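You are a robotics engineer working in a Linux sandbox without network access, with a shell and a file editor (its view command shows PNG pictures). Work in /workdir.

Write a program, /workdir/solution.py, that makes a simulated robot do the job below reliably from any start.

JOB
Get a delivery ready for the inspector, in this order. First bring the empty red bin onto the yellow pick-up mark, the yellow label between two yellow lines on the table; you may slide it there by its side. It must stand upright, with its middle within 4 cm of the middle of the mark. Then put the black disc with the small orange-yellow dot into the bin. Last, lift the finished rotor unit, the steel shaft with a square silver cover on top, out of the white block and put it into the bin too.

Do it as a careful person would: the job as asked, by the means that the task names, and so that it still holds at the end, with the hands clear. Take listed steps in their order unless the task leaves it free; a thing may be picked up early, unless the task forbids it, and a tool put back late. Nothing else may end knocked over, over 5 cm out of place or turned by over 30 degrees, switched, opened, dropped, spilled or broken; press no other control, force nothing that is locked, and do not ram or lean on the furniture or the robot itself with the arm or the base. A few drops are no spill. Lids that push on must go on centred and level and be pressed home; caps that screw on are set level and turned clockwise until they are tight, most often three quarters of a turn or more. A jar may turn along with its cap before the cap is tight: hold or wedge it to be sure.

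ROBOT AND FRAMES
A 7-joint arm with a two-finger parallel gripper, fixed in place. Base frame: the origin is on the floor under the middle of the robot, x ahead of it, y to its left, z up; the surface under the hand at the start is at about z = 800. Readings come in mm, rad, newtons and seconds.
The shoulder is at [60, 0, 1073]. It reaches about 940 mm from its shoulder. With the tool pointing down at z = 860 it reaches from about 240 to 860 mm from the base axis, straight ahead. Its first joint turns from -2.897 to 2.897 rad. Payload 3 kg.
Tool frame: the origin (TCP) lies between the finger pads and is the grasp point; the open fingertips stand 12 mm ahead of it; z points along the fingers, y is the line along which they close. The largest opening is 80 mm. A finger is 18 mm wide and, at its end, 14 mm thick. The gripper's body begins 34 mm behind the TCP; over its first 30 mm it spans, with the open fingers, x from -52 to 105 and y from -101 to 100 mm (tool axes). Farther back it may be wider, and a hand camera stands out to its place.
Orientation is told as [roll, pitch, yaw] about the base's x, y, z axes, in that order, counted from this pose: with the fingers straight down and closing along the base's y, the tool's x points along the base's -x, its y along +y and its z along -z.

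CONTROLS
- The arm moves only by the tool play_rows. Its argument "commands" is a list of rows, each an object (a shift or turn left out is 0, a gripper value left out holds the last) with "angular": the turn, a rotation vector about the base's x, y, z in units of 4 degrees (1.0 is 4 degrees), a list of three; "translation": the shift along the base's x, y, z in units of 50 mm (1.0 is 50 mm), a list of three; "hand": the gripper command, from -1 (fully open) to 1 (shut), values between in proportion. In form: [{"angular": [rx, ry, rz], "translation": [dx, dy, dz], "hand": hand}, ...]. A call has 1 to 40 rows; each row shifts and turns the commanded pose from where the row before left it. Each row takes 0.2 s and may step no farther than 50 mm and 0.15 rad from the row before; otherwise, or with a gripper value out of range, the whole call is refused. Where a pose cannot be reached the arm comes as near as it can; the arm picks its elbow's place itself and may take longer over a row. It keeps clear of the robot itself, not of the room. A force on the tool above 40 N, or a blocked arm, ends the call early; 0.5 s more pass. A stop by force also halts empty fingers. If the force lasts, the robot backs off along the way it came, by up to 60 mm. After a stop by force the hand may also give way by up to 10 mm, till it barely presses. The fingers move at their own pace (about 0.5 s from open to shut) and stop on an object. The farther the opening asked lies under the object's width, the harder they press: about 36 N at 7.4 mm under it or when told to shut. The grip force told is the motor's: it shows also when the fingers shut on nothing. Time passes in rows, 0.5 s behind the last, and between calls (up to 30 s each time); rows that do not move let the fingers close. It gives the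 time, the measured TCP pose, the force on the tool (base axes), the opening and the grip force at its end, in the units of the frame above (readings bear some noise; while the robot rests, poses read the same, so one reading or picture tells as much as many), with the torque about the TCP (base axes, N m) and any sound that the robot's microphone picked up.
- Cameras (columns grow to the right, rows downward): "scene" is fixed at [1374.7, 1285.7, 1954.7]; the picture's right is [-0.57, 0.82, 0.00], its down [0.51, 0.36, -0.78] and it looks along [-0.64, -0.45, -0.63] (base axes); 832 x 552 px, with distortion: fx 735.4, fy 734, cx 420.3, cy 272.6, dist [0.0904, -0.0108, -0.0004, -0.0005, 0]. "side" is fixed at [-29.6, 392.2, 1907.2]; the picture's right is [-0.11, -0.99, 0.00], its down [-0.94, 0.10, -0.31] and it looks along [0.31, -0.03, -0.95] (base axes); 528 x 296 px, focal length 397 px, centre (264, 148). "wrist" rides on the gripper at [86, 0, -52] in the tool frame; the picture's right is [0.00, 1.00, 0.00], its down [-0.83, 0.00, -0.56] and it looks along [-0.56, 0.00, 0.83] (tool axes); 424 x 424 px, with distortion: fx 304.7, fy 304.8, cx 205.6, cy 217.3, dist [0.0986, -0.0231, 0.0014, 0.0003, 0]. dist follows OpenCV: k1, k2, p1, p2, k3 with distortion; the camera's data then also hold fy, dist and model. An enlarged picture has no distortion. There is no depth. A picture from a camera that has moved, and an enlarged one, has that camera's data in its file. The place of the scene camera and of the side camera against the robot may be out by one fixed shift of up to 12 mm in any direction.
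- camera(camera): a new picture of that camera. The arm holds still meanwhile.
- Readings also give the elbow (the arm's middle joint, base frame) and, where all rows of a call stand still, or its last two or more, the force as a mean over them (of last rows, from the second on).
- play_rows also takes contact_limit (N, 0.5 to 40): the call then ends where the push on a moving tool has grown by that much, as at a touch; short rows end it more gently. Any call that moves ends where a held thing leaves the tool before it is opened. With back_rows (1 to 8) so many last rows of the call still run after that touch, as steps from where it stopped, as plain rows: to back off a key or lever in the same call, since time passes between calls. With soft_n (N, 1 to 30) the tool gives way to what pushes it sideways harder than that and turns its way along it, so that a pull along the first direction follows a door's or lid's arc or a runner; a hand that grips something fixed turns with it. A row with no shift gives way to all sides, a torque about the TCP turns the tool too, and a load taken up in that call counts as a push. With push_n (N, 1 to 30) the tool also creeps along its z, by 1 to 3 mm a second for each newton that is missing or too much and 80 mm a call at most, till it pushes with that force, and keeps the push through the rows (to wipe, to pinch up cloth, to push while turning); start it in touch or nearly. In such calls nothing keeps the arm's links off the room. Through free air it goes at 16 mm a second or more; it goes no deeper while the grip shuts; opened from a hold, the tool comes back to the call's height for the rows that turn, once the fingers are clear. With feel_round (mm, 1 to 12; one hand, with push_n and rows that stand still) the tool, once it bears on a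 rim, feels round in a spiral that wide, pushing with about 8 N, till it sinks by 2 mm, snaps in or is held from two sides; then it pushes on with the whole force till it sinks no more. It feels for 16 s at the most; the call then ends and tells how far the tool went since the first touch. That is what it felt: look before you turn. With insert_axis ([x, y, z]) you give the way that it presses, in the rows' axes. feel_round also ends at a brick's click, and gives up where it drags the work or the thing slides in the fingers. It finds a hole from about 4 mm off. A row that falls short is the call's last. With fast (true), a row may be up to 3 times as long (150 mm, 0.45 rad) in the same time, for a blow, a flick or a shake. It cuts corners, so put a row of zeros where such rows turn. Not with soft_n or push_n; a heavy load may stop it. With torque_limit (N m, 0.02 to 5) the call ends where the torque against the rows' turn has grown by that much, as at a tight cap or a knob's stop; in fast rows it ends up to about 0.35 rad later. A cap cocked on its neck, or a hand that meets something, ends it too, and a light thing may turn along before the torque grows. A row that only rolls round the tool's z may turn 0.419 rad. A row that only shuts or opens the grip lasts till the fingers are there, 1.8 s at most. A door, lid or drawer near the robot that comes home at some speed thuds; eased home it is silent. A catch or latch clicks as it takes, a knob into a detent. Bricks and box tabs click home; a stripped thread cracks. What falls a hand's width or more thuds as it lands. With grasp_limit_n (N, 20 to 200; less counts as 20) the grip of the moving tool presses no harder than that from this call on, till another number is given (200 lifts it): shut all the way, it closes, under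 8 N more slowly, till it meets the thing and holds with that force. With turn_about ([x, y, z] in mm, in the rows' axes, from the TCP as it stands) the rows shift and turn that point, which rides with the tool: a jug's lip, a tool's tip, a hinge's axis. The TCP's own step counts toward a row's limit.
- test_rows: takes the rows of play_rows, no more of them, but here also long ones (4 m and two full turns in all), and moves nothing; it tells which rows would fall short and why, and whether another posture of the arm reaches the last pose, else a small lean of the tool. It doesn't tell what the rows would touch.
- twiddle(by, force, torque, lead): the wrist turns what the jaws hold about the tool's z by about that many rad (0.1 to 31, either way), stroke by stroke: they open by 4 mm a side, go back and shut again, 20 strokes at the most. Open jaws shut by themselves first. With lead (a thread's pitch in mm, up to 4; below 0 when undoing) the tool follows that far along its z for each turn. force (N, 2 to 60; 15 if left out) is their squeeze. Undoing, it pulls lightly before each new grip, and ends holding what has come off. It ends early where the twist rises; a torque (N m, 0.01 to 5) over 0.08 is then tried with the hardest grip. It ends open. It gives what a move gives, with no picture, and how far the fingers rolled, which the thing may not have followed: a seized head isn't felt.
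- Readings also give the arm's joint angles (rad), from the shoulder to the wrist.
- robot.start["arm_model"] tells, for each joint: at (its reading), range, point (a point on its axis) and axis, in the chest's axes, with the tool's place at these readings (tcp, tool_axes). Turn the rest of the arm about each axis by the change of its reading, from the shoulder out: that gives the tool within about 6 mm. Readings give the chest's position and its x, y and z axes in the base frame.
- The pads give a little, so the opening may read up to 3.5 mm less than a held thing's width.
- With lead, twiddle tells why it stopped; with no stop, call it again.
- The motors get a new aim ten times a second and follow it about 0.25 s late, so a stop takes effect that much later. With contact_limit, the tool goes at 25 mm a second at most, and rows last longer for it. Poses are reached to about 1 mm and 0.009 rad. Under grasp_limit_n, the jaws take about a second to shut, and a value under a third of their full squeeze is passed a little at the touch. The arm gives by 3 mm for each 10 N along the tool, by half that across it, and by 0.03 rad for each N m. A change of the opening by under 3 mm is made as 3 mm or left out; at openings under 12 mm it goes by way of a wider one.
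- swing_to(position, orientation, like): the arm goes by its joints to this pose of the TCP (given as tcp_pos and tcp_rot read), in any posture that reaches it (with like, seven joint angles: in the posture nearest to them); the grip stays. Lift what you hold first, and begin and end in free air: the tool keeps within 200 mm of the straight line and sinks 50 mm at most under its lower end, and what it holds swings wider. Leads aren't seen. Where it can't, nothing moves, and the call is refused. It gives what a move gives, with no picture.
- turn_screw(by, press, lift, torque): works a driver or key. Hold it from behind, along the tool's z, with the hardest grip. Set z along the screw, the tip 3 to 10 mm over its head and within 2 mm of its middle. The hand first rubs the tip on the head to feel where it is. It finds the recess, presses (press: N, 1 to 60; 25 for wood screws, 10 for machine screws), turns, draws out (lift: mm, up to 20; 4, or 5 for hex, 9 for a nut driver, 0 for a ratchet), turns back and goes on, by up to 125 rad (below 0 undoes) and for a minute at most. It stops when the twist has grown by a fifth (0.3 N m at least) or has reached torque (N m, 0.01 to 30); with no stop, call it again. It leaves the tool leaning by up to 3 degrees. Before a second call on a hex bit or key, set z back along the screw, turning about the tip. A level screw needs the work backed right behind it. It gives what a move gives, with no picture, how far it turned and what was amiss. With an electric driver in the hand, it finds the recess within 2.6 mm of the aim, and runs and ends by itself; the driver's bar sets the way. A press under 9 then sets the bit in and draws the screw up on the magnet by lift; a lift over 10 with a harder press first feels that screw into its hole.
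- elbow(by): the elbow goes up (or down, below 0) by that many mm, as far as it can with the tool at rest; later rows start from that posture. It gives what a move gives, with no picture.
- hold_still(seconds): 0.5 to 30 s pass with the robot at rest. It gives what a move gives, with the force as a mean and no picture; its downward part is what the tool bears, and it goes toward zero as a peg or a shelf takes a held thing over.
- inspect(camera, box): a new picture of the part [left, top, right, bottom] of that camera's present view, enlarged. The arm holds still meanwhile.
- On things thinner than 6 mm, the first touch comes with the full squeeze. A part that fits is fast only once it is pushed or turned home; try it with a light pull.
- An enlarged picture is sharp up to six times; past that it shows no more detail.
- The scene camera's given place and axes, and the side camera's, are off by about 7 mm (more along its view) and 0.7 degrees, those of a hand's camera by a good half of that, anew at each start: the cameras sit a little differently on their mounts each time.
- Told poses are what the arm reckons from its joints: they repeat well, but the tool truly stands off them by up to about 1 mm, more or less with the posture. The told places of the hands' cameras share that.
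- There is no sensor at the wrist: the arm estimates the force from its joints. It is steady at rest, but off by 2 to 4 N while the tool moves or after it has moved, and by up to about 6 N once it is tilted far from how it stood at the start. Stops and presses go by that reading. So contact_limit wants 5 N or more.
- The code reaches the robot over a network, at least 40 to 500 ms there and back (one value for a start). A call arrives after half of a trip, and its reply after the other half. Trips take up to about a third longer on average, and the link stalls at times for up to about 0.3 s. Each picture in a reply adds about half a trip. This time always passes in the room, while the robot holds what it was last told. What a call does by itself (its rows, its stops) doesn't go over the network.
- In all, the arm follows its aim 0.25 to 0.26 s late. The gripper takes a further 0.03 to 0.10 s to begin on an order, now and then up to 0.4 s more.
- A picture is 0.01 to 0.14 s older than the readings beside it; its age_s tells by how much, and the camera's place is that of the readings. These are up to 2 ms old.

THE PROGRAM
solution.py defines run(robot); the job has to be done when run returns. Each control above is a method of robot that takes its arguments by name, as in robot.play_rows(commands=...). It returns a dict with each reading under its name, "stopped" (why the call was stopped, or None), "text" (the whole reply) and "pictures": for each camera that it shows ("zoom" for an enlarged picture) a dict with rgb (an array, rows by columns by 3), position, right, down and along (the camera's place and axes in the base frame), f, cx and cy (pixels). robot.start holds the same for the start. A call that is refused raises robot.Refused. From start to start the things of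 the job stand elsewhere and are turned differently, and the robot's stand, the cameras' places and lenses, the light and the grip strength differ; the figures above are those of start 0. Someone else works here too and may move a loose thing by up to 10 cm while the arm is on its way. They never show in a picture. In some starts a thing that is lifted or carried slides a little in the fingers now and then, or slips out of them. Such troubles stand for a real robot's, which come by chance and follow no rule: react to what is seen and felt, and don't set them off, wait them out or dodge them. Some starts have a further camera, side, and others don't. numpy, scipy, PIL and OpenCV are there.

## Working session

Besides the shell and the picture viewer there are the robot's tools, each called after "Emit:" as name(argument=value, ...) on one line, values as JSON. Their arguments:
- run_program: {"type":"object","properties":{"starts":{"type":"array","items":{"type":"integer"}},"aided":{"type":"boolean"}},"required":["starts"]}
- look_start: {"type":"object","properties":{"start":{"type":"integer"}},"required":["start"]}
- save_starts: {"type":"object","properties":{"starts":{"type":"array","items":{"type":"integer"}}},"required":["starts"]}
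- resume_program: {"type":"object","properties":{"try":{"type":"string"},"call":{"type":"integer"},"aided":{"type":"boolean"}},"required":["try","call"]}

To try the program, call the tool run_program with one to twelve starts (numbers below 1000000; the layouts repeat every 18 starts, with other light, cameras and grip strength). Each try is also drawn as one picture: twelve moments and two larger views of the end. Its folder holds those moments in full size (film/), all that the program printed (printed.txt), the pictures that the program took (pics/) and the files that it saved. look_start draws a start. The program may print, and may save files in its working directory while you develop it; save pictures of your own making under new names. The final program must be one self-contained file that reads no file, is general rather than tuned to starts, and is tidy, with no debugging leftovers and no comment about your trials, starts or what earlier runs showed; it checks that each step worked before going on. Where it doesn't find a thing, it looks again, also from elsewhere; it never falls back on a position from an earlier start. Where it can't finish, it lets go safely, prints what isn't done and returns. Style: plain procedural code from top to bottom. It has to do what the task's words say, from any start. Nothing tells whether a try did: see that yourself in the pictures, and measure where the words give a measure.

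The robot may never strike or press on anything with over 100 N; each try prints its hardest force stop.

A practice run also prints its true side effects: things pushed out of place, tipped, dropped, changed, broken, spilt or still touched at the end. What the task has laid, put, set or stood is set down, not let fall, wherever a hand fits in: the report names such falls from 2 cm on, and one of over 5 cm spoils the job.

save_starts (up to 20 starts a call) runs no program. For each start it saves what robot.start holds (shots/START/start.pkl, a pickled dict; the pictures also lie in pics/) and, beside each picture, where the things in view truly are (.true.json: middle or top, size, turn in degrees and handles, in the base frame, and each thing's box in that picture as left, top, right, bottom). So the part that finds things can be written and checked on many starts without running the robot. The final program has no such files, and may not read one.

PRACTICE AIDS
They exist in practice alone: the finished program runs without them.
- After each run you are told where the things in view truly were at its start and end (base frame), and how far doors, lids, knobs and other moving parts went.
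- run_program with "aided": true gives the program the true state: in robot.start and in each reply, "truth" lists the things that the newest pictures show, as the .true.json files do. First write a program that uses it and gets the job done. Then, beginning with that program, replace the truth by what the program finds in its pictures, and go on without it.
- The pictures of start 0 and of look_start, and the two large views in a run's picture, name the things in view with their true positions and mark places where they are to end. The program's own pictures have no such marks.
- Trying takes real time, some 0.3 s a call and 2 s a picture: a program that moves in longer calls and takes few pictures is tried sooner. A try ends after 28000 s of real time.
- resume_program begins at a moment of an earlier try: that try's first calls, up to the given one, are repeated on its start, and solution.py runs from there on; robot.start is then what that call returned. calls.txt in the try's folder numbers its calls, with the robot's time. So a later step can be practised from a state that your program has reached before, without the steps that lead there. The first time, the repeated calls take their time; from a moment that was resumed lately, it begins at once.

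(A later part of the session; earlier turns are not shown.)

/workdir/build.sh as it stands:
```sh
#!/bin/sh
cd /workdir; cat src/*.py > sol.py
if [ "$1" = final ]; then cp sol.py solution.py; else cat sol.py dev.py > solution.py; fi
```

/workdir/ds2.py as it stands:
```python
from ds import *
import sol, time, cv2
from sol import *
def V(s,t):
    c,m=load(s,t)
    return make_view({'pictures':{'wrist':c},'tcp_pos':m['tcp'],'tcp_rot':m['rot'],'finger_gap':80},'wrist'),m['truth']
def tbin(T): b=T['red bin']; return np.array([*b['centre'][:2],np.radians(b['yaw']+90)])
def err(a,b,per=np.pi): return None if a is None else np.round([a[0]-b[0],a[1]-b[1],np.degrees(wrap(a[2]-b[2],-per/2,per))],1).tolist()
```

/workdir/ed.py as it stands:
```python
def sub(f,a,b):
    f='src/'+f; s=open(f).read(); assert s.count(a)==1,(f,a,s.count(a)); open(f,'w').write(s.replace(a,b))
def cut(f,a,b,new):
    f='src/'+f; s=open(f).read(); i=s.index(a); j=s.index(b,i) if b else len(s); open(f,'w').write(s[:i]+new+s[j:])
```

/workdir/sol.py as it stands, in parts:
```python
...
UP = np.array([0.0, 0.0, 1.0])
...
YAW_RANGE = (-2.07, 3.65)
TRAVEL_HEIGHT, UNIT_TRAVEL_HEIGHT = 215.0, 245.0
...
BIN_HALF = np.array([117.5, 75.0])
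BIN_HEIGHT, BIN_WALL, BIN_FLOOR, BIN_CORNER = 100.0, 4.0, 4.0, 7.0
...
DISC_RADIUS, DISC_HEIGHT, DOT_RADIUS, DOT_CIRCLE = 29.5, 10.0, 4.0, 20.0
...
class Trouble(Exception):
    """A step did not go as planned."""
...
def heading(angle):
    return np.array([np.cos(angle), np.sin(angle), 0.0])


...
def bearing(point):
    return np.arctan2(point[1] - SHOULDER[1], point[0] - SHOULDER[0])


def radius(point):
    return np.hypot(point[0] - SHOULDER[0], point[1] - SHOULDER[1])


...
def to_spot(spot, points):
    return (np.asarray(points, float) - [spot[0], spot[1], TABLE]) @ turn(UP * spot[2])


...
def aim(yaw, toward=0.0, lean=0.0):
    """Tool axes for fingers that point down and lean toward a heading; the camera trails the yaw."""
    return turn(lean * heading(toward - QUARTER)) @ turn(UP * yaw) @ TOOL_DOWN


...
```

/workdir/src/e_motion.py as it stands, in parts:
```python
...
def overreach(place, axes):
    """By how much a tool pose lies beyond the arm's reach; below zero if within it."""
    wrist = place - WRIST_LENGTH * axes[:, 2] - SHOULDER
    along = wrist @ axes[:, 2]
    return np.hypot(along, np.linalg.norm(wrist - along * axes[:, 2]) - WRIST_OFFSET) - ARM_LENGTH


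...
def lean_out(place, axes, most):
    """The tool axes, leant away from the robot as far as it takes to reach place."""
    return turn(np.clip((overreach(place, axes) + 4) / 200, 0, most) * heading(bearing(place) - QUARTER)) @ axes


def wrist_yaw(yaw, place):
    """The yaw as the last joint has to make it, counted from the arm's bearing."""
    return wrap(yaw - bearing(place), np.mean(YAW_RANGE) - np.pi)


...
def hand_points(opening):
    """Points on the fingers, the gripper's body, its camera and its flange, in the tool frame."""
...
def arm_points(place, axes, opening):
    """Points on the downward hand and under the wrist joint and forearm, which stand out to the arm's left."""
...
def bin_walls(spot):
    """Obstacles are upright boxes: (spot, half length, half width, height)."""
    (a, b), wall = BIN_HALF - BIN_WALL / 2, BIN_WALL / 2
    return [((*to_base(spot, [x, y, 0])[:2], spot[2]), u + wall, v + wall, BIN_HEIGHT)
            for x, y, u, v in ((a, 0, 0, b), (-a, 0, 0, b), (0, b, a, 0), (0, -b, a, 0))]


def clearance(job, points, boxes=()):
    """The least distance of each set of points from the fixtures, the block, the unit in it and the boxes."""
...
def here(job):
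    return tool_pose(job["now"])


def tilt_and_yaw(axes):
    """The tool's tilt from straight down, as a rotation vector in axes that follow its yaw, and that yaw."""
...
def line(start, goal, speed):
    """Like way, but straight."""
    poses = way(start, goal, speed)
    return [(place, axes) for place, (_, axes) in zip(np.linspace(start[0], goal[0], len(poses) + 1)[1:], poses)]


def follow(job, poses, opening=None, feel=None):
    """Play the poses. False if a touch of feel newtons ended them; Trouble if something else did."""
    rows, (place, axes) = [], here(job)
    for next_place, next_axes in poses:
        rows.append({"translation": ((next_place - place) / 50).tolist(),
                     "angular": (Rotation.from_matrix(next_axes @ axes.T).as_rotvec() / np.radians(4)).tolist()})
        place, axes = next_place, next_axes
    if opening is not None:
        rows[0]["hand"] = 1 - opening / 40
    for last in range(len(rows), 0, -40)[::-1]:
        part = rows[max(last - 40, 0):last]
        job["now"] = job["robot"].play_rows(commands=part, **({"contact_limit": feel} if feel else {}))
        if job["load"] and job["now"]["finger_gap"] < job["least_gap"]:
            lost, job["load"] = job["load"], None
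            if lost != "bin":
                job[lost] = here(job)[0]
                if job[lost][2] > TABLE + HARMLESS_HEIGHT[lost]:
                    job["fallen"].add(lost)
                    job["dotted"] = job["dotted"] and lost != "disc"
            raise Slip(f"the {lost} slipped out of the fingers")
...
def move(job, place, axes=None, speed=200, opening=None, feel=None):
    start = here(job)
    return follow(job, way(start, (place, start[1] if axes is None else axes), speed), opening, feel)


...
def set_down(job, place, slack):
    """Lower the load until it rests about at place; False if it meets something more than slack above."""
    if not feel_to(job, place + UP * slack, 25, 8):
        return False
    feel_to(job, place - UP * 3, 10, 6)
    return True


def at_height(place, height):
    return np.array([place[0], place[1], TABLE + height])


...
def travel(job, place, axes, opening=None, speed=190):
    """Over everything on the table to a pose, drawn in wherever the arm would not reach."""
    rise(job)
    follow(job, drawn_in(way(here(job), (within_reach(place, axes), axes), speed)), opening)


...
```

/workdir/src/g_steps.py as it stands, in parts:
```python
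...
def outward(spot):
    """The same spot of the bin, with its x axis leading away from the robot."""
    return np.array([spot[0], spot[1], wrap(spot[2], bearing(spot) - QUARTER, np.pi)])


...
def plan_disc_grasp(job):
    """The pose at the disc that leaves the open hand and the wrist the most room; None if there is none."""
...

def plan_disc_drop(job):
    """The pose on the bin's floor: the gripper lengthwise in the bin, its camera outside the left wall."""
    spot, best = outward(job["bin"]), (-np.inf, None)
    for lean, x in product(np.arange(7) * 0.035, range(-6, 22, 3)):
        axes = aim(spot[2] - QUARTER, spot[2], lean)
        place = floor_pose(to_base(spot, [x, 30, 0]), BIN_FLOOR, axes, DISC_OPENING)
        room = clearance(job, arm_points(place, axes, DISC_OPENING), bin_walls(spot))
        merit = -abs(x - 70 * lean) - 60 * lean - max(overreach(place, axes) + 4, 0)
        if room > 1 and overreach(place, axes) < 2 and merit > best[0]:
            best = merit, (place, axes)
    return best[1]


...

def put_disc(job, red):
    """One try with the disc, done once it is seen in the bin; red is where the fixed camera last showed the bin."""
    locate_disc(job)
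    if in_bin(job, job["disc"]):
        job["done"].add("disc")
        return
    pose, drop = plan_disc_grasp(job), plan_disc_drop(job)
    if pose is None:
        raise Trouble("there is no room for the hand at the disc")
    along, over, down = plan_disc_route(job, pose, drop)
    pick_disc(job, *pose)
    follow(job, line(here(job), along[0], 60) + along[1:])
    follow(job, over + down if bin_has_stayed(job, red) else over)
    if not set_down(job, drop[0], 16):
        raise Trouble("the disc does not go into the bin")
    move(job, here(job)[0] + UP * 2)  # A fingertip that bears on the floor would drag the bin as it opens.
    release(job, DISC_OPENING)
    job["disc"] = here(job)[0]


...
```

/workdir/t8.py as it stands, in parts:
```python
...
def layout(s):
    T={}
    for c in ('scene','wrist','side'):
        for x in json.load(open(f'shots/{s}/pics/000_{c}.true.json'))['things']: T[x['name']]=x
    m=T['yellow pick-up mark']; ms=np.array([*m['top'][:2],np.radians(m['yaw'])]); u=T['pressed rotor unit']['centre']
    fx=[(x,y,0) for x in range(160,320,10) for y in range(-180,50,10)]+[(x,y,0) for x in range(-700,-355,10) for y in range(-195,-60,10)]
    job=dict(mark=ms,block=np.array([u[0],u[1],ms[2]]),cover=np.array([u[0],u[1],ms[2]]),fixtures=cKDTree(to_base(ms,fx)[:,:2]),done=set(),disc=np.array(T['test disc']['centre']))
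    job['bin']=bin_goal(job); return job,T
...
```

Emit:
run_program(starts=[104,105,106,107,108,109,110,111,112,113,114,115])

```text
start 104: the program ran to its end; ended at 270 s after 122 calls; force stops 0; side effects: none; picture: runs/037_start104/film.png
truly, at the start (base frame, mm): red bin middle [610.0, 87.0, 850.0], turned -30.0 degrees; yellow pick-up mark top [762.0, 90.0, 800.0], turned -90.0 degrees; test disc middle [339.0, 408.0, 806.0], turned -41.0 degrees; pressed rotor unit middle [477.0, 331.0, 886.0], turned -90.0 degrees; back cover of the pressed unit middle [477.0, 331.0, 949.0], turned to 0.0 degrees (shut 0.0, open 360.0)
truly, at the end (base frame, mm): red bin middle [764.0, 90.0, 850.0], turned 90.0 degrees; yellow pick-up mark top [762.0, 90.0, 800.0], turned -90.0 degrees; test disc middle [767.0, 119.0, 810.0], turned -129.0 degrees; pressed rotor unit middle [753.0, 75.0, 831.0], turned -161.0 degrees; arbor press ram middle [660.0, -150.0, 1123.0], slid to 0.0 (shut 0.0, open 39.0); arbor press lever middle [666.0, -195.0, 1228.0], turned to -0.0 degrees (shut 0.0, open 90.0); back cover of the pressed unit middle [815.0, 74.0, 846.0], turned to -1.5 degrees (shut 0.0, open 360.0)
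truly, parts that move: back cover of the pressed unit turns from 0 (shut) to 360 (open) degrees: 0 at the start, -3.1 to 0.4 on the way, -1.5 at the end; arbor press ram slides from 0 (shut) to 39 (open) mm: 0 at the start, 0 to 0 on the way, 0 at the end; arbor press lever turns from 0 (shut) to 90 (open) degrees: -0 at the start, -0 to -0 on the way, -0 at the end; red emergency stop slides from 0 (shut) to 8 (open) mm: 0 at the start, 0 to 0 on the way, 0 at the end; press power switch turns from 0 (shut) to 90 (open) degrees: 90 at the start, 90 to 90 on the way, 90 at the end; counter reset button slides from 0 (shut) to 4 (open) mm: -0 at the start, -0 to -0 on the way, -0 at the end; press button slides from 0 (shut) to 4 (open) mm: -0 at the start, -0 to -0 on the way, -0 at the end; back button slides from 0 (shut) to 4 (open) mm: -0 at the start, -0 to -0 on the way, -0 at the end
Trouble: the disc slipped out of the fingers.
Trouble: the disc slipped out of the fingers.
Trouble: the disc slipped out of the fingers.
Done: the bin is on the mark, with the disc and the unit in it.

start 105: the program ran to its end; ended at 151 s after 73 calls; force stops 0; side effects: none; picture: runs/037_start105/film.png
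truly, at the start (base frame, mm): red bin middle [355.0, 321.0, 850.0], turned -57.0 degrees; yellow pick-up mark top [511.0, 638.0, 800.0], turned -45.0 degrees; test disc middle [49.0, 440.0, 806.0], turned 35.0 degrees; pressed rotor unit middle [170.0, 575.0, 886.0], turned -45.0 degrees; arbor press ram middle [608.0, 396.0, 1123.0], slid to 0.0 (shut 0.0, open 39.0); bench scale middle [487.0, 163.0, 809.0], turned -45.0 degrees; bench scale tare button middle [465.0, 64.0, 819.0], slid to -0.0 (shut 0.0, open 2.0); gauge probe middle [632.0, 4.0, 955.0], slid to -0.0 (shut 0.0, open 60.0); gauge measure button middle [540.0, 19.0, 842.0], slid to -0.0 (shut 0.0, open 4.0)
truly, at the end (base frame, mm): red bin middle [510.0, 639.0, 850.0], turned -45.0 degrees; yellow pick-up mark top [511.0, 638.0, 800.0], turned -45.0 degrees; test disc middle [490.0, 662.0, 810.0], turned -25.0 degrees; pressed rotor unit middle [515.0, 621.0, 831.0], turned -127.0 degrees; arbor press ram middle [608.0, 396.0, 1123.0], slid to 0.0 (shut 0.0, open 39.0); back cover of the pressed unit middle [558.0, 664.0, 846.0], turned to 1.2 degrees (shut 0.0, open 360.0); white unit stand middle [170.0, 575.0, 834.0], turned -45.0 degrees
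truly, parts that move: arbor press ram slides from 0 (shut) to 39 (open) mm: 0 at the start, 0 to 0 on the way, 0 at the end; bench scale tare button slides from 0 (shut) to 2 (open) mm: -0 at the start, -0 to -0 on the way, -0 at the end; gauge probe slides from 0 (shut) to 60 (open) mm: -0 at the start, -0 to -0 on the way, -0 at the end; gauge measure button slides from 0 (shut) to 4 (open) mm: -0 at the start, -0 to -0 on the way, -0 at the end; back cover of the pressed unit turns from 0 (shut) to 360 (open) degrees: 0 at the start, -1.2 to 1.2 on the way, 1.2 at the end; arbor press lever turns from 0 (shut) to 90 (open) degrees: -0 at the start, -0 to -0 on the way, -0 at the end; red emergency stop slides from 0 (shut) to 8 (open) mm: 0 at the start, 0 to 0 on the way, 0 at the end; press power switch turns from 0 (shut) to 90 (open) degrees: 90 at the start, 90 to 90 on the way, 90 at the end
Done: the bin is on the mark, with the disc and the unit in it.

start 106: the program ran to its end; ended at 162 s after 73 calls; force stops 0; side effects: none; picture: runs/037_start106/film.png
truly, at the start (base frame, mm): red bin middle [496.0, 614.0, 850.0], turned 125.0 degrees; yellow pick-up mark top [581.0, 638.0, 800.0], turned -45.0 degrees; test disc middle [166.0, 530.0, 806.0], turned -63.0 degrees; pressed rotor unit middle [138.0, 678.0, 886.0], turned -45.0 degrees; back cover of the pressed unit middle [138.0, 678.0, 949.0], turned to 0.0 degrees (shut 0.0, open 360.0); arbor press ram middle [679.0, 396.0, 1123.0], slid to 0.0 (shut 0.0, open 39.0); bench scale middle [455.0, 267.0, 809.0], turned -45.0 degrees; white unit stand middle [138.0, 678.0, 834.0], turned -45.0 degrees
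truly, at the end (base frame, mm): red bin middle [563.0, 619.0, 850.0], turned 136.0 degrees; yellow pick-up mark top [581.0, 638.0, 800.0], turned -45.0 degrees; test disc middle [547.0, 645.0, 810.0], turned -167.0 degrees; pressed rotor unit middle [567.0, 601.0, 831.0], turned -128.0 degrees; arbor press ram middle [679.0, 396.0, 1123.0], slid to 0.0 (shut 0.0, open 39.0); back cover of the pressed unit middle [610.0, 644.0, 846.0], turned to 1.5 degrees (shut 0.0, open 360.0); bench scale middle [455.0, 267.0, 809.0], turned -45.0 degrees
truly, parts that move: back cover of the pressed unit turns from 0 (shut) to 360 (open) degrees: 0 at the start, -0.2 to 1.5 on the way, 1.5 at the end; arbor press ram slides from 0 (shut) to 39 (open) mm: 0 at the start, 0 to 0 on the way, 0 at the end; red emergency stop slides from 0 (shut) to 8 (open) mm: 0 at the start, 0 to 0 on the way, 0 at the end; bench scale tare button slides from 0 (shut) to 2 (open) mm: -0 at the start, -0 to -0 on the way, -0 at the end; press power switch turns from 0 (shut) to 90 (open) degrees: 90 at the start, 90 to 90 on the way, 90 at the end; counter reset button slides from 0 (shut) to 4 (open) mm: -0 at the start, -0 to -0 on the way, -0 at the end; press button slides from 0 (shut) to 4 (open) mm: -0 at the start, -0 to -0 on the way, -0 at the end; index button slides from 0 (shut) to 4 (open) mm: -0 at the start, -0 to -0 on the way, -0 at the end
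Done: the bin is on the mark, with the disc and the unit in it.

start 107: the program ran to its end; ended at 159 s after 75 calls; force stops 0; side effects: none; picture: runs/037_start107/film.png
truly, at the start (base frame, mm): red bin middle [465.0, 515.0, 850.0], turned 138.0 degrees; yellow pick-up mark top [511.0, 638.0, 800.0], turned -45.0 degrees; test disc middle [233.0, 585.0, 806.0], turned 26.0 degrees; pressed rotor unit middle [154.0, 670.0, 886.0], turned -45.0 degrees; arbor press ram middle [608.0, 396.0, 1123.0], slid to 0.0 (shut 0.0, open 39.0); arbor press lever middle [644.0, 368.0, 1228.0], turned to -0.0 degrees (shut 0.0, open 90.0); back cover of the pressed unit middle [154.0, 670.0, 949.0], turned to 0.0 degrees (shut 0.0, open 360.0); bench scale middle [471.0, 259.0, 809.0], turned -45.0 degrees; bench scale tare button middle [449.0, 159.0, 819.0], slid to -0.0 (shut 0.0, open 2.0)
truly, at the end (base frame, mm): red bin middle [508.0, 637.0, 850.0], turned 135.0 degrees; yellow pick-up mark top [511.0, 638.0, 800.0], turned -45.0 degrees; test disc middle [486.0, 659.0, 810.0], turned -153.0 degrees; pressed rotor unit middle [512.0, 614.0, 831.0], turned -112.0 degrees; arbor press ram middle [608.0, 396.0, 1123.0], slid to 0.0 (shut 0.0, open 39.0); arbor press lever middle [644.0, 368.0, 1228.0], turned to -0.0 degrees (shut 0.0, open 90.0); back cover of the pressed unit middle [555.0, 657.0, 846.0], turned to -2.5 degrees (shut 0.0, open 360.0)
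truly, parts that move: arbor press ram slides from 0 (shut) to 39 (open) mm: 0 at the start, 0 to 0 on the way, 0 at the end; arbor press lever turns from 0 (shut) to 90 (open) degrees: -0 at the start, -0 to -0 on the way, -0 at the end; back cover of the pressed unit turns from 0 (shut) to 360 (open) degrees: 0 at the start, -4 to 0.3 on the way, -2.5 at the end; bench scale tare button slides from 0 (shut) to 2 (open) mm: -0 at the start, -0 to -0 on the way, -0 at the end; red emergency stop slides from 0 (shut) to 8 (open) mm: 0 at the start, 0 to 0 on the way, 0 at the end; press power switch turns from 0 (shut) to 90 (open) degrees: 90 at the start, 90 to 90 on the way, 90 at the end; counter reset button slides from 0 (shut) to 4 (open) mm: -0 at the start, -0 to -0 on the way, -0 at the end; press button slides from 0 (shut) to 4 (open) mm: -0 at the start, -0 to -0 on the way, -0 at the end
Done: the bin is on the mark, with the disc and the unit in it.

start 108: the program ran to its end; ended at 168 s after 72 calls; force stops 0; side effects: none; picture: runs/037_start108/film.png
truly, at the start (base frame, mm): red bin middle [327.0, 630.0, 850.0], turned -42.0 degrees; yellow pick-up mark top [546.0, 603.0, 800.0], turned -45.0 degrees; test disc middle [211.0, 284.0, 806.0], turned 129.0 degrees; pressed rotor unit middle [110.0, 635.0, 886.0], turned -45.0 degrees; arbor press ram middle [643.0, 361.0, 1123.0], slid to 0.0 (shut 0.0, open 39.0); arbor press lever middle [680.0, 333.0, 1228.0], turned to -0.0 degrees (shut 0.0, open 90.0); bench scale middle [427.0, 224.0, 809.0], turned -45.0 degrees; bench scale tare button middle [405.0, 124.0, 819.0], slid to -0.0 (shut 0.0, open 2.0); gauge probe middle [668.0, -31.0, 955.0], slid to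 -0.0 (shut 0.0, open 60.0); gauge measure button middle [575.0, -16.0, 842.0], slid to -0.0 (shut 0.0, open 4.0)
truly, at the end (base frame, mm): red bin middle [541.0, 610.0, 850.0], turned -44.0 degrees; yellow pick-up mark top [546.0, 603.0, 800.0], turned -45.0 degrees; test disc middle [476.0, 739.0, 806.0], turned 90.0 degrees; pressed rotor unit middle [110.0, 635.0, 886.0], turned -45.0 degrees; back cover of the pressed unit middle [110.0, 635.0, 949.0], turned to 0.0 degrees (shut 0.0, open 360.0); red emergency stop middle [155.0, 785.0, 858.0], slid to 0.0 (shut 0.0, open 8.0); white unit stand middle [110.0, 635.0, 834.0], turned -45.0 degrees; press power switch middle [89.0, 796.0, 844.0], turned to 90.0 degrees (shut 0.0, open 90.0); arbor press ram middle [643.0, 361.0, 1123.0], slid to 0.0 (shut 0.0, open 39.0)
truly, parts that move: arbor press ram slides from 0 (shut) to 39 (open) mm: 0 at the start, 0 to 0 on the way, 0 at the end; arbor press lever turns from 0 (shut) to 90 (open) degrees: -0 at the start, -0 to -0 on the way, -0 at the end; bench scale tare button slides from 0 (shut) to 2 (open) mm: -0 at the start, -0 to -0 on the way, -0 at the end; gauge probe slides from 0 (shut) to 60 (open) mm: -0 at the start, -0 to -0 on the way, -0 at the end; gauge measure button slides from 0 (shut) to 4 (open) mm: -0 at the start, -0 to -0 on the way, -0 at the end; back cover of the pressed unit turns from 0 (shut) to 360 (open) degrees: 0 at the start, 0 to 0 on the way, 0 at the end; red emergency stop slides from 0 (shut) to 8 (open) mm: 0 at the start, 0 to 0 on the way, 0 at the end; press power switch turns from 0 (shut) to 90 (open) degrees: 90 at the start, 90 to 90 on the way, 90 at the end
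Trouble: the disc slipped out of the fingers.
Trouble: the fingers missed the disc.
Trouble: there is no room for the hand at the disc.
Trouble: there is no room for the hand at the disc.
Trouble: there is no room for the hand at the disc.
Trouble: there is no room for the hand at the disc.
Trouble: there is no room for the hand at the disc.
Not done: the disc is not in the bin; the rotor unit is not in the bin.

start 109: the program ran to its end; ended at 164 s after 75 calls; force stops 0; side effects: none; picture: runs/037_start109/film.png
truly, at the start (base frame, mm): red bin middle [676.0, 140.0, 850.0], turned -6.0 degrees; yellow pick-up mark top [812.0, -10.0, 800.0], turned -90.0 degrees; test disc middle [422.0, 553.0, 806.0], turned 146.0 degrees; pressed rotor unit middle [527.0, 424.0, 886.0], turned -90.0 degrees; back cover of the pressed unit middle [527.0, 424.0, 949.0], turned to 0.0 degrees (shut 0.0, open 360.0); white unit stand middle [527.0, 424.0, 834.0], turned -90.0 degrees
truly, at the end (base frame, mm): red bin middle [813.0, -10.0, 850.0], turned -90.0 degrees; yellow pick-up mark top [812.0, -10.0, 800.0], turned -90.0 degrees; test disc middle [814.0, 20.0, 810.0], turned 71.0 degrees; pressed rotor unit middle [800.0, -28.0, 831.0], turned -152.0 degrees; arbor press ram middle [710.0, -250.0, 1123.0], slid to 0.0 (shut 0.0, open 39.0); back cover of the pressed unit middle [861.0, -28.0, 846.0], turned to -3.7 degrees (shut 0.0, open 360.0); bench scale middle [460.0, -91.0, 809.0], turned -90.0 degrees
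truly, parts that move: back cover of the pressed unit turns from 0 (shut) to 360 (open) degrees: 0 at the start, -6.1 to 0.7 on the way, -3.7 at the end; arbor press ram slides from 0 (shut) to 39 (open) mm: 0 at the start, 0 to 0 on the way, 0 at the end; red emergency stop slides from 0 (shut) to 8 (open) mm: 0 at the start, 0 to 0 on the way, 0 at the end; press power switch turns from 0 (shut) to 90 (open) degrees: 90 at the start, 90 to 90 on the way, 90 at the end; counter reset button slides from 0 (shut) to 4 (open) mm: -0 at the start, -0 to -0 on the way, -0 at the end; bench scale tare button slides from 0 (shut) to 2 (open) mm: -0 at the start, -0 to -0 on the way, -0 at the end; press button slides from 0 (shut) to 4 (open) mm: -0 at the start, -0 to -0 on the way, -0 at the end; index button slides from 0 (shut) to 4 (open) mm: -0 at the start, -0 to -0 on the way, -0 at the end
Done: the bin is on the mark, with the disc and the unit in it.

start 110: the program ran to its end; ended at 192 s after 85 calls; force stops 0; side effects: none; picture: runs/037_start110/film.png
truly, at the start (base frame, mm): red bin middle [306.0, 552.0, 850.0], turned -120.0 degrees; yellow pick-up mark top [616.0, 603.0, 800.0], turned -45.0 degrees; test disc middle [25.0, 611.0, 806.0], turned 136.0 degrees; pressed rotor unit middle [143.0, 673.0, 886.0], turned -45.0 degrees; back cover of the pressed unit middle [143.0, 673.0, 949.0], turned to 0.0 degrees (shut 0.0, open 360.0); white unit stand middle [143.0, 673.0, 834.0], turned -45.0 degrees
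truly, at the end (base frame, mm): red bin middle [602.0, 585.0, 850.0], turned 135.0 degrees; yellow pick-up mark top [616.0, 603.0, 800.0], turned -45.0 degrees; test disc middle [580.0, 610.0, 810.0], turned 61.0 degrees; pressed rotor unit middle [607.0, 564.0, 831.0], turned -130.0 degrees; arbor press ram middle [714.0, 361.0, 1123.0], slid to 0.0 (shut 0.0, open 39.0); arbor press lever middle [750.0, 333.0, 1228.0], turned to -0.0 degrees (shut 0.0, open 90.0); back cover of the pressed unit middle [650.0, 607.0, 846.0], turned to 1.9 degrees (shut 0.0, open 360.0); bench scale middle [460.0, 261.0, 809.0], turned -45.0 degrees
truly, parts that move: back cover of the pressed unit turns from 0 (shut) to 360 (open) degrees: 0 at the start, -0.9 to 1.9 on the way, 1.9 at the end; arbor press ram slides from 0 (shut) to 39 (open) mm: 0 at the start, 0 to 0 on the way, 0 at the end; red emergency stop slides from 0 (shut) to 8 (open) mm: 0 at the start, 0 to 0 on the way, 0 at the end; bench scale tare button slides from 0 (shut) to 2 (open) mm: -0 at the start, -0 to -0 on the way, -0 at the end; press power switch turns from 0 (shut) to 90 (open) degrees: 90 at the start, 90 to 90 on the way, 90 at the end; arbor press lever turns from 0 (shut) to 90 (open) degrees: -0 at the start, -0 to -0 on the way, -0 at the end; counter reset button slides from 0 (shut) to 4 (open) mm: -0 at the start, -0 to -0 on the way, -0 at the end; press button slides from 0 (shut) to 4 (open) mm: -0 at the start, -0 to -0 on the way, -0 at the end
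Done: the bin is on the mark, with the disc and the unit in it.

start 111: the program ran to its end; ended at 159 s after 76 calls; force stops 0; side effects: none; picture: runs/037_start111/film.png
truly, at the start (base frame, mm): red bin middle [313.0, 281.0, 850.0], turned 178.0 degrees; yellow pick-up mark top [581.0, 567.0, 800.0], turned -45.0 degrees; test disc middle [83.0, 429.0, 806.0], turned -173.0 degrees; pressed rotor unit middle [206.0, 539.0, 886.0], turned -45.0 degrees; back cover of the pressed unit middle [206.0, 539.0, 949.0], turned to 0.0 degrees (shut 0.0, open 360.0); white unit stand middle [206.0, 539.0, 834.0], turned -45.0 degrees
truly, at the end (base frame, mm): red bin middle [580.0, 570.0, 850.0], turned 136.0 degrees; yellow pick-up mark top [581.0, 567.0, 800.0], turned -45.0 degrees; test disc middle [560.0, 591.0, 810.0], turned 126.0 degrees; pressed rotor unit middle [588.0, 547.0, 831.0], turned -115.0 degrees; arbor press ram middle [679.0, 326.0, 1123.0], slid to 0.0 (shut 0.0, open 39.0); arbor press lever middle [715.0, 298.0, 1228.0], turned to -0.0 degrees (shut 0.0, open 90.0); back cover of the pressed unit middle [630.0, 591.0, 846.0], turned to -1.3 degrees (shut 0.0, open 360.0)
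truly, parts that move: back cover of the pressed unit turns from 0 (shut) to 360 (open) degrees: 0 at the start, -1.3 to 1.3 on the way, -1.3 at the end; arbor press ram slides from 0 (shut) to 39 (open) mm: 0 at the start, 0 to 0 on the way, 0 at the end; arbor press lever turns from 0 (shut) to 90 (open) degrees: -0 at the start, -0 to -0 on the way, -0 at the end; red emergency stop slides from 0 (shut) to 8 (open) mm: 0 at the start, 0 to 0 on the way, 0 at the end; press power switch turns from 0 (shut) to 90 (open) degrees: 90 at the start, 90 to 90 on the way, 90 at the end; counter reset button slides from 0 (shut) to 4 (open) mm: -0 at the start, -0 to -0 on the way, -0 at the end; bench scale tare button slides from 0 (shut) to 2 (open) mm: -0 at the start, -0 to -0 on the way, -0 at the end; gauge measure button slides from 0 (shut) to 4 (open) mm: -0 at the start, -0 to -0 on the way, -0 at the end
Done: the bin is on the mark, with the disc and the unit in it.

start 112: the program ran to its end; ended at 163 s after 74 calls; force stops 0; side effects: none; picture: runs/037_start112/film.png
truly, at the start (base frame, mm): red bin middle [396.0, 246.0, 850.0], turned -15.0 degrees; yellow pick-up mark top [812.0, 40.0, 800.0], turned -90.0 degrees; test disc middle [396.0, 580.0, 806.0], turned 13.0 degrees; pressed rotor unit middle [527.0, 472.0, 886.0], turned -90.0 degrees
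truly, at the end (base frame, mm): red bin middle [810.0, 38.0, 850.0], turned -90.0 degrees; yellow pick-up mark top [812.0, 40.0, 800.0], turned -90.0 degrees; test disc middle [812.0, 66.0, 810.0], turned -63.0 degrees; pressed rotor unit middle [798.0, 15.0, 831.0], turned 169.0 degrees; arbor press ram middle [710.0, -200.0, 1123.0], slid to 0.0 (shut 0.0, open 39.0); arbor press lever middle [716.0, -245.0, 1228.0], turned to -0.0 degrees (shut 0.0, open 90.0); back cover of the pressed unit middle [859.0, 15.0, 846.0], turned to 5.5 degrees (shut 0.0, open 360.0); bench scale middle [460.0, -43.0, 809.0], turned -90.0 degrees
truly, parts that move: back cover of the pressed unit turns from 0 (shut) to 360 (open) degrees: 0 at the start, 0 to 5.5 on the way, 5.5 at the end; bench scale tare button slides from 0 (shut) to 2 (open) mm: -0 at the start, -0 to -0 on the way, -0 at the end; red emergency stop slides from 0 (shut) to 8 (open) mm: 0 at the start, 0 to 0 on the way, 0 at the end; arbor press ram slides from 0 (shut) to 39 (open) mm: 0 at the start, 0 to 0 on the way, 0 at the end; arbor press lever turns from 0 (shut) to 90 (open) degrees: -0 at the start, -0 to -0 on the way, -0 at the end; press button slides from 0 (shut) to 4 (open) mm: -0 at the start, -0 to -0 on the way, -0 at the end; counter reset button slides from 0 (shut) to 4 (open) mm: -0 at the start, -0 to -0 on the way, -0 at the end; back button slides from 0 (shut) to 4 (open) mm: -0 at the start, -0 to -0 on the way, -0 at the end
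Done: the bin is on the mark, with the disc and the unit in it.

start 113: the program ran to its end; ended at 178 s after 89 calls; force stops 0; side effects: none; picture: runs/037_start113/film.png
truly, at the start (base frame, mm): red bin middle [475.0, 412.0, 850.0], turned 11.0 degrees; yellow pick-up mark top [616.0, 603.0, 800.0], turned -45.0 degrees; test disc middle [187.0, 492.0, 806.0], turned 134.0 degrees; pressed rotor unit middle [268.0, 548.0, 886.0], turned -45.0 degrees; back cover of the pressed unit middle [268.0, 548.0, 949.0], turned to 0.0 degrees (shut 0.0, open 360.0); white unit stand middle [268.0, 548.0, 834.0], turned -45.0 degrees
truly, at the end (base frame, mm): red bin middle [600.0, 587.0, 850.0], turned -45.0 degrees; yellow pick-up mark top [616.0, 603.0, 800.0], turned -45.0 degrees; test disc middle [579.0, 613.0, 810.0], turned 45.0 degrees; pressed rotor unit middle [608.0, 565.0, 831.0], turned -132.0 degrees; arbor press ram middle [714.0, 361.0, 1123.0], slid to 0.0 (shut 0.0, open 39.0); arbor press lever middle [750.0, 333.0, 1228.0], turned to -0.0 degrees (shut 0.0, open 90.0); back cover of the pressed unit middle [652.0, 608.0, 846.0], turned to 2.4 degrees (shut 0.0, open 360.0); white unit stand middle [268.0, 548.0, 834.0], turned -45.0 degrees
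truly, parts that move: back cover of the pressed unit turns from 0 (shut) to 360 (open) degrees: 0 at the start, 0 to 4.4 on the way, 2.4 at the end; arbor press ram slides from 0 (shut) to 39 (open) mm: 0 at the start, 0 to 0 on the way, 0 at the end; arbor press lever turns from 0 (shut) to 90 (open) degrees: -0 at the start, -0 to -0 on the way, -0 at the end; red emergency stop slides from 0 (shut) to 8 (open) mm: 0 at the start, 0 to 0 on the way, 0 at the end; bench scale tare button slides from 0 (shut) to 2 (open) mm: -0 at the start, -0 to -0 on the way, -0 at the end; gauge measure button slides from 0 (shut) to 4 (open) mm: -0 at the start, -0 to -0 on the way, -0 at the end; balancer lid turns from 0 (shut) to 95 (open) degrees: -0 at the start, -0 to -0 on the way, -0 at the end; balancer power switch turns from 0 (shut) to 90 (open) degrees: 0 at the start, 0 to 0 on the way, 0 at the end
Done: the bin is on the mark, with the disc and the unit in it.

start 114: the program ran to its end; ended at 151 s after 77 calls; force stops 0; side effects: none; picture: runs/037_start114/film.png
truly, at the start (base frame, mm): red bin middle [469.0, 557.0, 850.0], turned -145.0 degrees; yellow pick-up mark top [581.0, 638.0, 800.0], turned -45.0 degrees; test disc middle [56.0, 590.0, 806.0], turned -107.0 degrees; pressed rotor unit middle [217.0, 599.0, 886.0], turned -45.0 degrees; back cover of the pressed unit middle [217.0, 599.0, 949.0], turned to 0.0 degrees (shut 0.0, open 360.0); arbor press ram middle [679.0, 396.0, 1123.0], slid to 0.0 (shut 0.0, open 39.0); white unit stand middle [217.0, 599.0, 834.0], turned -45.0 degrees; arbor press lever middle [715.0, 369.0, 1228.0], turned to -0.0 degrees (shut 0.0, open 90.0); bench scale middle [534.0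, 188.0, 809.0], turned -45.0 degrees
truly, at the end (base frame, mm): red bin middle [557.0, 632.0, 850.0], turned -44.0 degrees; yellow pick-up mark top [581.0, 638.0, 800.0], turned -45.0 degrees; test disc middle [540.0, 657.0, 810.0], turned -165.0 degrees; pressed rotor unit middle [566.0, 610.0, 831.0], turned -127.0 degrees; arbor press ram middle [679.0, 396.0, 1123.0], slid to 0.0 (shut 0.0, open 39.0); arbor press lever middle [715.0, 369.0, 1228.0], turned to -0.0 degrees (shut 0.0, open 90.0); back cover of the pressed unit middle [609.0, 654.0, 846.0], turned to 1.5 degrees (shut 0.0, open 360.0); white unit stand middle [219.0, 597.0, 834.0], turned -45.0 degrees
truly, parts that move: back cover of the pressed unit turns from 0 (shut) to 360 (open) degrees: 0 at the start, -0.1 to 2.9 on the way, 1.5 at the end; arbor press ram slides from 0 (shut) to 39 (open) mm: 0 at the start, 0 to 0 on the way, 0 at the end; arbor press lever turns from 0 (shut) to 90 (open) degrees: -0 at the start, -0 to -0 on the way, -0 at the end; red emergency stop slides from 0 (shut) to 8 (open) mm: 0 at the start, 0 to 0 on the way, 0 at the end; press power switch turns from 0 (shut) to 90 (open) degrees: 90 at the start, 90 to 90 on the way, 90 at the end; counter reset button slides from 0 (shut) to 4 (open) mm: -0 at the start, -0 to -0 on the way, -0 at the end; press button slides from 0 (shut) to 4 (open) mm: -0 at the start, -0 to -0 on the way, -0 at the end; back button slides from 0 (shut) to 4 (open) mm: -0 at the start, -0 to -0 on the way, -0 at the end
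Done: the bin is on the mark, with the disc and the unit in it.

start 115: the program ran to its end; ended at 199 s after 85 calls; force stops 0; side effects: none; picture: runs/037_start115/film.png
truly, at the start (base frame, mm): red bin middle [281.0, 450.0, 850.0], turned -28.0 degrees; yellow pick-up mark top [581.0, 638.0, 800.0], turned -45.0 degrees; test disc middle [218.0, 633.0, 806.0], turned -7.0 degrees; pressed rotor unit middle [117.0, 699.0, 886.0], turned -45.0 degrees; arbor press ram middle [679.0, 396.0, 1123.0], slid to 0.0 (shut 0.0, open 39.0); arbor press lever middle [715.0, 368.0, 1228.0], turned to -0.0 degrees (shut 0.0, open 90.0); bench scale middle [433.0, 288.0, 809.0], turned -45.0 degrees; bench scale tare button middle [412.0, 188.0, 819.0], slid to -0.0 (shut 0.0, open 2.0)
truly, at the end (base frame, mm): red bin middle [562.0, 619.0, 850.0], turned -45.0 degrees; yellow pick-up mark top [581.0, 638.0, 800.0], turned -45.0 degrees; test disc middle [539.0, 642.0, 810.0], turned 174.0 degrees; pressed rotor unit middle [567.0, 596.0, 831.0], turned -135.0 degrees; arbor press ram middle [679.0, 396.0, 1123.0], slid to 0.0 (shut 0.0, open 39.0); arbor press lever middle [715.0, 368.0, 1228.0], turned to -0.0 degrees (shut 0.0, open 90.0); back cover of the pressed unit middle [611.0, 639.0, 846.0], turned to 2.8 degrees (shut 0.0, open 360.0); bench scale middle [433.0, 288.0, 809.0], turned -45.0 degrees
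truly, parts that move: arbor press ram slides from 0 (shut) to 39 (open) mm: 0 at the start, 0 to 0 on the way, 0 at the end; arbor press lever turns from 0 (shut) to 90 (open) degrees: -0 at the start, -0 to -0 on the way, -0 at the end; bench scale tare button slides from 0 (shut) to 2 (open) mm: -0 at the start, -0 to -0 on the way, -0 at the end; back cover of the pressed unit turns from 0 (shut) to 360 (open) degrees: 0 at the start, 0 to 4.8 on the way, 2.8 at the end; red emergency stop slides from 0 (shut) to 8 (open) mm: 0 at the start, 0 to 0 on the way, 0 at the end; press power switch turns from 0 (shut) to 90 (open) degrees: 90 at the start, 90 to 90 on the way, 90 at the end; counter reset button slides from 0 (shut) to 4 (open) mm: -0 at the start, -0 to -0 on the way, -0 at the end; press button slides from 0 (shut) to 4 (open) mm: -0 at the start, -0 to -0 on the way, -0 at the end
Trouble: the fingers missed the bin's wall.
Done: the bin is on the mark, with the disc and the unit in it.
```

```bash
cd /workdir; ls runs/037_start108/pics/*.png | sed 's/.*\///' | tr '\n' ' '; sed -n 20,62p runs/037_start108/calls.txt | sed 's/ s play_rows//' | tr '\n' ';'; cat t15.py
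```

```text
000_scene.png 000_side.png 000_wrist.png 002_wrist.png 004_wrist.png 008_wrist.png 011_wrist.png 025_wrist.png 026_scene.png 028_wrist.png 037_scene.png 042_wrist.png 043_scene.png 045_wrist.png 048_wrist.png 062_wrist.png 063_scene.png 065_wrist.png 068_wrist.png 070_wrist.png 072_scene.png 074_wrist.png 077_wrist.png 078_scene.png 080_wrist.png 083_wrist.png 084_scene.png 086_wrist.png 089_wrist.png 090_scene.png 092_wrist.png 20 43.9 s camera;21 48.7;22 49.0 s camera;23 56.5;24 58.1;25 61.3;26 63.0;27 67.8;28 68.1 s camera;29 70.7;30 72.1;31 75.8;32 76.1 s camera;33 76.8 s camera;34 81.4;35 81.7 s camera;36 83.3;37 83.7 s camera;38 93.6;39 95.0;40 100.3;41 101.6;42 103.0;43 104.4;44 107.0;45 108.6;46 112.8;47 113.0 s camera;48 113.8 s camera;49 118.4;50 118.7 s camera;51 120.1;52 120.4 s camera;53 126.2;54 126.5 s camera;55 127.2 s camera;56 131.8;57 132.1 s camera;58 138.0;59 138.3 s camera;60 139.1 s camera;61 143.6;62 143.9 s camera;from t8 import *
from multiprocessing import Pool
def one(s):
    job,T=layout(s); ms=job['mark']; im=np.full((290,340,3),255,np.uint8)
    P=lambda p:tuple(int(v) for v in (to_spot(ms,at_height(p,0))[:2]*[1,-1]+[560,170])/2.3)
    box=lambda sp,a,b,c:cv2.polylines(im,[np.array([P(q) for q in to_base(sp,[(a,b,0),(-a,b,0),(-a,-b,0),(a,-b,0)])])],True,c,1)
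    box(job['bin'],*BIN_HALF,(255,0,0)); box(job['block'],55,55,(0,0,0))
    for q in job['fixtures'].data[::3]: cv2.circle(im,P(q),1,(0,150,150),-1)
    d=plan_disc_drop(job)
    for x in range(-500,160,39):
        for y in range(-450,150,39):
            p=to_base(ms,[x,y,6]); j=dict(job,disc=p)
            if clearance(j,p[None],[(job['bin'],*BIN_HALF,100)])<29: continue
            q=plan_disc_grasp(j)
            if q is None: cv2.circle(im,P(p),4,(255,0,0),-1); continue
            R=plan_disc_route(j,q,d); c=room_along(j,[q]+R[:-7],bin_walls(job['bin']))
            disc=np.array([r[0]-UP*14 for r in R[:-7]])[:,None]+[29.5*heading(a) for a in np.arange(12)*np.pi/6]
            cd=clearance(j,disc,bin_walls(job['bin'])).min()
            st=max(np.linalg.norm(a[0]-b[0]) for a,b in zip(R,R[1:])); an=max(np.linalg.norm(Rotation.from_matrix(a[1]@b[1].T).as_rotvec()) for a,b in zip(R,R[1:]))
            col=(0,170,0) if min(c.min(),cd)>1 and st<49 and an<0.149 else (255,0,255) if st>=49 or an>=0.149 else (255,160,0)
            cv2.circle(im,P(p),4,col,-1 if max(r[0][2] for r in R)<945 else 1)
            if col!=(0,170,0): print(s,x,y,round(c.min()),round(cd),round(st),round(an,3))
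    cv2.putText(im,str(s),(2,12),0,0.5,(0,0,0),1); return im
if __name__=='__main__':
    with Pool(2) as p: sheet(p.map(one,(5,7,13,11)),4)
```

View /workdir/runs/037_start108/film.png

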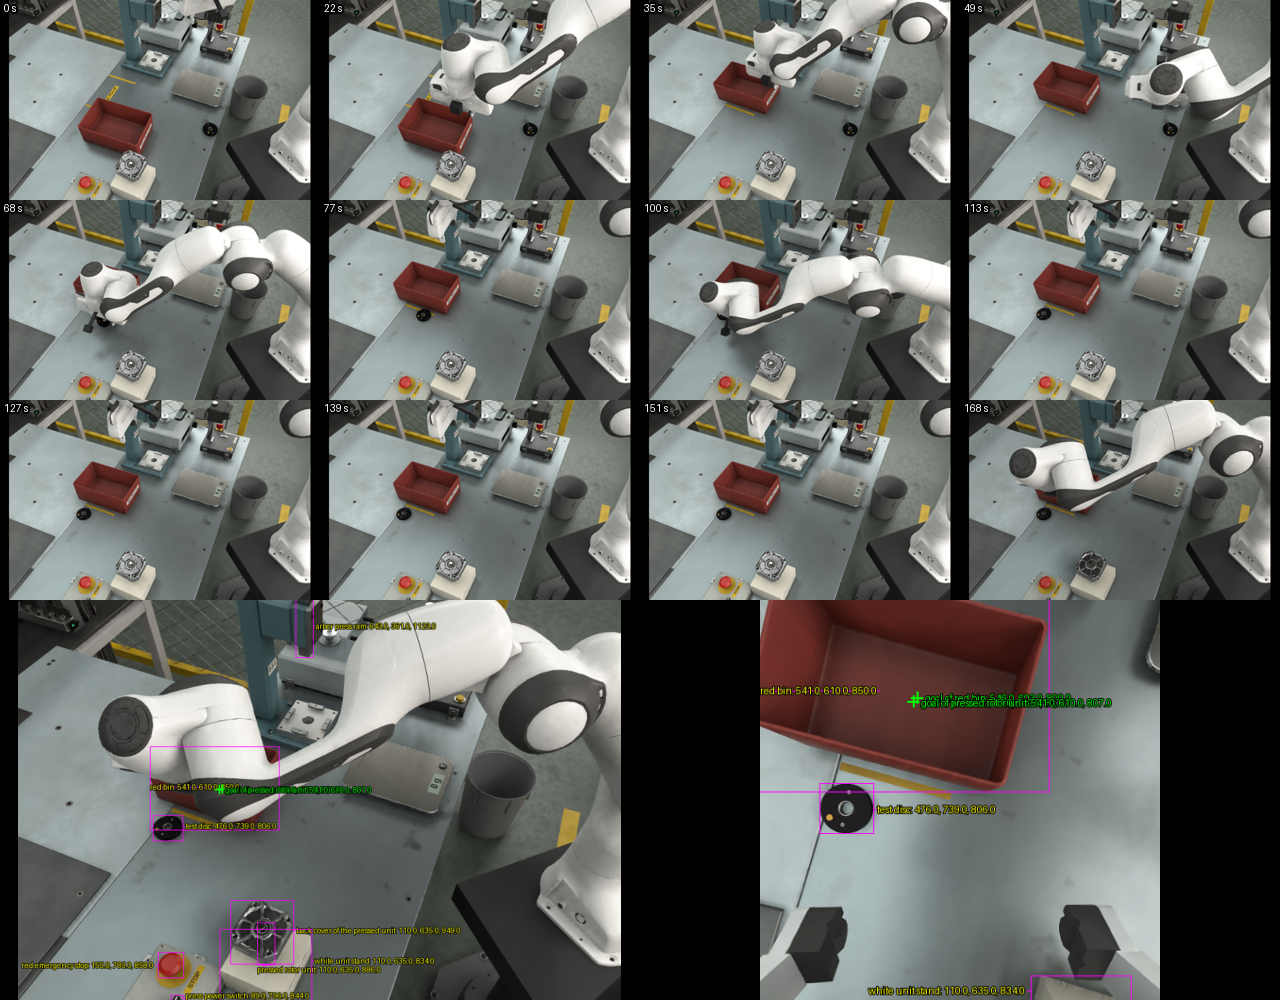

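```bash
cd /workdir && python - <<'E'
from ed import *
sub('e_motion.py','''def follow(job, poses, opening=None, feel=None):
    """Play the poses. False if a touch of feel newtons ended them; Trouble if something else did."""
    rows, (place, axes) = [], here(job)
''','''def follow(job, poses, opening=None, feel=None, push=None):
    """Play the poses, pressing with push newtons. False if a touch of feel newtons ended them; Trouble if else stopped."""
    options = {name: force for name, force in (("contact_limit", feel), ("push_n", push)) if force}
    rows, (place, axes) = [], here(job)
''')
sub('e_motion.py','''play_rows(commands=part, **({"contact_limit": feel} if feel else {}))''','''play_rows(commands=part, **options)''')
sub('g_steps.py','''def plan_disc_drop(job):
''','''def plan_disc_drag(job):
    """The pose with the shut fingertips on the disc, and the shift that draws it into the open; None if there is none."""
    disc, out, box, best = job["disc"], outward(job["bin"])[2], [(job["bin"], *BIN_HALF, BIN_HEIGHT)], (-np.inf, None)
    for swing, yaw in product(np.arange(-4, 5) * np.pi / 8, out + np.arange(16) * np.pi / 8):
        shift, rim = -100 * heading(out + swing), at_height(disc, DISC_HEIGHT + 1) - 14 * heading(bearing(disc))
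        axes = lean_out(rim + UP * 12, aim(yaw), 0.5)
        tips = hand_points(0) @ axes.T
        place = rim - tips[tips[:, 2] < tips[:, 2].min() + 1].mean(0)
        steps = np.linspace(0, 1, 5)[:, None, None] * shift
        if not YAW_RANGE[0] + 0.2 < wrist_yaw(yaw, disc) < YAW_RANGE[1] - 0.2 or overreach(place, axes) > 3:
            continue
        room = clearance(job, arm_points(place, axes, 0) + steps, bin_walls(job["bin"])).min()
        free = clearance(job, disc + steps, box) - DISC_RADIUS
        merit = min(room, 16) + min(free[-1], 40) / 2 - 8 * abs(swing)
        if room > 1 and free.min() > min(free[0] - 3, 5) and radius(disc + shift) > 380 and merit > best[0]:
            best = merit, (place, axes, shift)
    return best[1]


def plan_disc_drop(job):
''')
sub('g_steps.py','''def put_disc(job, red):
''','''def drag_disc(job):
    """Draw the disc toward the robot under the fingertips, from where they cannot take hold of it."""
    plan = plan_disc_drag(job)
    if plan is None:
        raise Trouble("there is no room for the hand at the disc")
    place, axes, shift = plan
    travel(job, at_height(place, TRAVEL_HEIGHT), axes, opening=0)
    move(job, at_height(place, BIN_HEIGHT + 25), axes)
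    if not set_down(job, place, 8):
        raise Trouble("the hand met something above the disc")
    follow(job, line(here(job), (here(job)[0] + shift, axes), 30), push=8)
    job["disc"] = job["disc"] + shift


def put_disc(job, red):
''')
sub('g_steps.py','''    if pose is None:
        raise Trouble("there is no room for the hand at the disc")
    along''','''    if pose is None:
        drag_disc(job)
        raise Trouble("the disc lay where the fingers could not take hold of it")
    along''')
E
./build.sh && cat > t18.py <<'E'
from t8 import *
job,T=layout(0); job['bin']=np.array([541,610,np.radians(46)]); job['disc']=np.array([476,739,806.5])
t=time.time(); print(plan_disc_grasp(job), time.time()-t); t=time.time(); p=plan_disc_drag(job); print(time.time()-t)
place,axes,shift=p; print(place.round(),shift.round(),np.degrees(tilt_and_yaw(axes)[0]).round(),np.degrees(tilt_and_yaw(axes)[1]).round(),overreach(place,axes),(place+hand_points(0)@axes.T)[:,2].min(), clearance(job,arm_points(place,axes,0),bin_walls(job['bin'])))
job['disc']=job['disc']+shift; print(plan_disc_grasp(job) is not None)
E
python t18.py
```

```text
None 1.0088279247283936
0.016141653060913086Traceback (most recent call last):
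  File "/workdir/t18.py", line 4, in <module>
    place,axes,shift=p; print(place.round(),shift.round(),np.degrees(tilt_and_yaw(axes)[0]).round(),np.degrees(tilt_and_yaw(axes)[1]).round(),overreach(place,axes),(place+hand_points(0)@axes.T)[:,2].min(), clearance(job,arm_points(place,axes,0),bin_walls(job['bin'])))
    ^^^^^^^^^^^^^^^^
TypeError: cannot unpack non-iterable NoneType object
```

```bash
cd /workdir && cat > t19.py <<'E'
from t8 import *
job,T=layout(0); job['bin']=np.array([541,610,np.radians(46)]); disc=np.array([476,739,806.5]); out=job['bin'][2]
print(to_spot(job['bin'],disc).round(), radius(disc))
for yaw in out+np.arange(16)*np.pi/8:
    rim=at_height(disc,11)-14*heading(bearing(disc)); r=[]
    for lean in (0.1,0.2,0.3,0.4):
        axes=aim(yaw,bearing(disc),lean); tips=hand_points(0)@axes.T; low=tips[:8*5//2]; place=rim-low[low[:,2]<low[:,2].min()+1].mean(0)
        r.append((round(overreach(place,axes)),round(clearance(job,arm_points(place,axes,0),bin_walls(job['bin']))),round((place+tips)[20:,2].min()-800)))
    print(round(np.degrees(yaw-out)),round(wrist_yaw(yaw,disc),2),r)
E
python t19.py
```

```text
[ 48. 136.   6.] 848.0430413605196
0 -0.26 [(23, -1, 53), (5, -2, 50), (-11, -2, 41), (-27, -2, 31)]
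22 0.14 [(23, -2, 55), (4, -2, 50), (-13, -2, 40), (-29, -2, 30)]
45 0.53 [(25, -2, 51), (10, -2, 46), (-9, -2, 40), (-25, -2, 34)]
68 0.92 [(31, -2, 49), (11, -2, 41), (-7, -2, 33), (-23, -2, 24)]
90 1.32 [(28, -1, 48), (8, 0, 39), (-8, -2, 29), (-24, 0, 20)]
113 1.71 [(28, -1, 48), (9, -2, 38), (-10, -2, 29), (-26, -2, 19)]
135 2.1 [(26, -2, 48), (11, -2, 40), (-7, -2, 32), (-23, -2, 23)]
158 2.49 [(24, -2, 50), (10, -2, 44), (-8, -2, 38), (-24, -2, 30)]
180 2.89 [(23, -1, 53), (5, -2, 50), (-11, -2, 46), (-27, -2, 42)]
203 3.28 [(23, -2, 55), (4, -2, 52), (-13, -2, 49), (-29, -2, 45)]
225 3.67 [(25, -2, 51), (10, -2, 46), (-9, -2, 40), (-25, -2, 34)]
247 -2.22 [(31, 1, 49), (11, -1, 41), (-7, -2, 33), (-23, -2, 24)]
270 -1.83 [(28, 4, 48), (8, 1, 39), (-8, 8, 29), (-24, 5, 20)]
292 -1.43 [(28, 1, 48), (9, -2, 38), (-10, -2, 29), (-26, -2, 19)]
315 -1.04 [(26, -2, 48), (11, -2, 40), (-7, -2, 32), (-23, -2, 23)]
338 -0.65 [(24, -2, 50), (10, -2, 44), (-8, -2, 38), (-24, -2, 30)]
```

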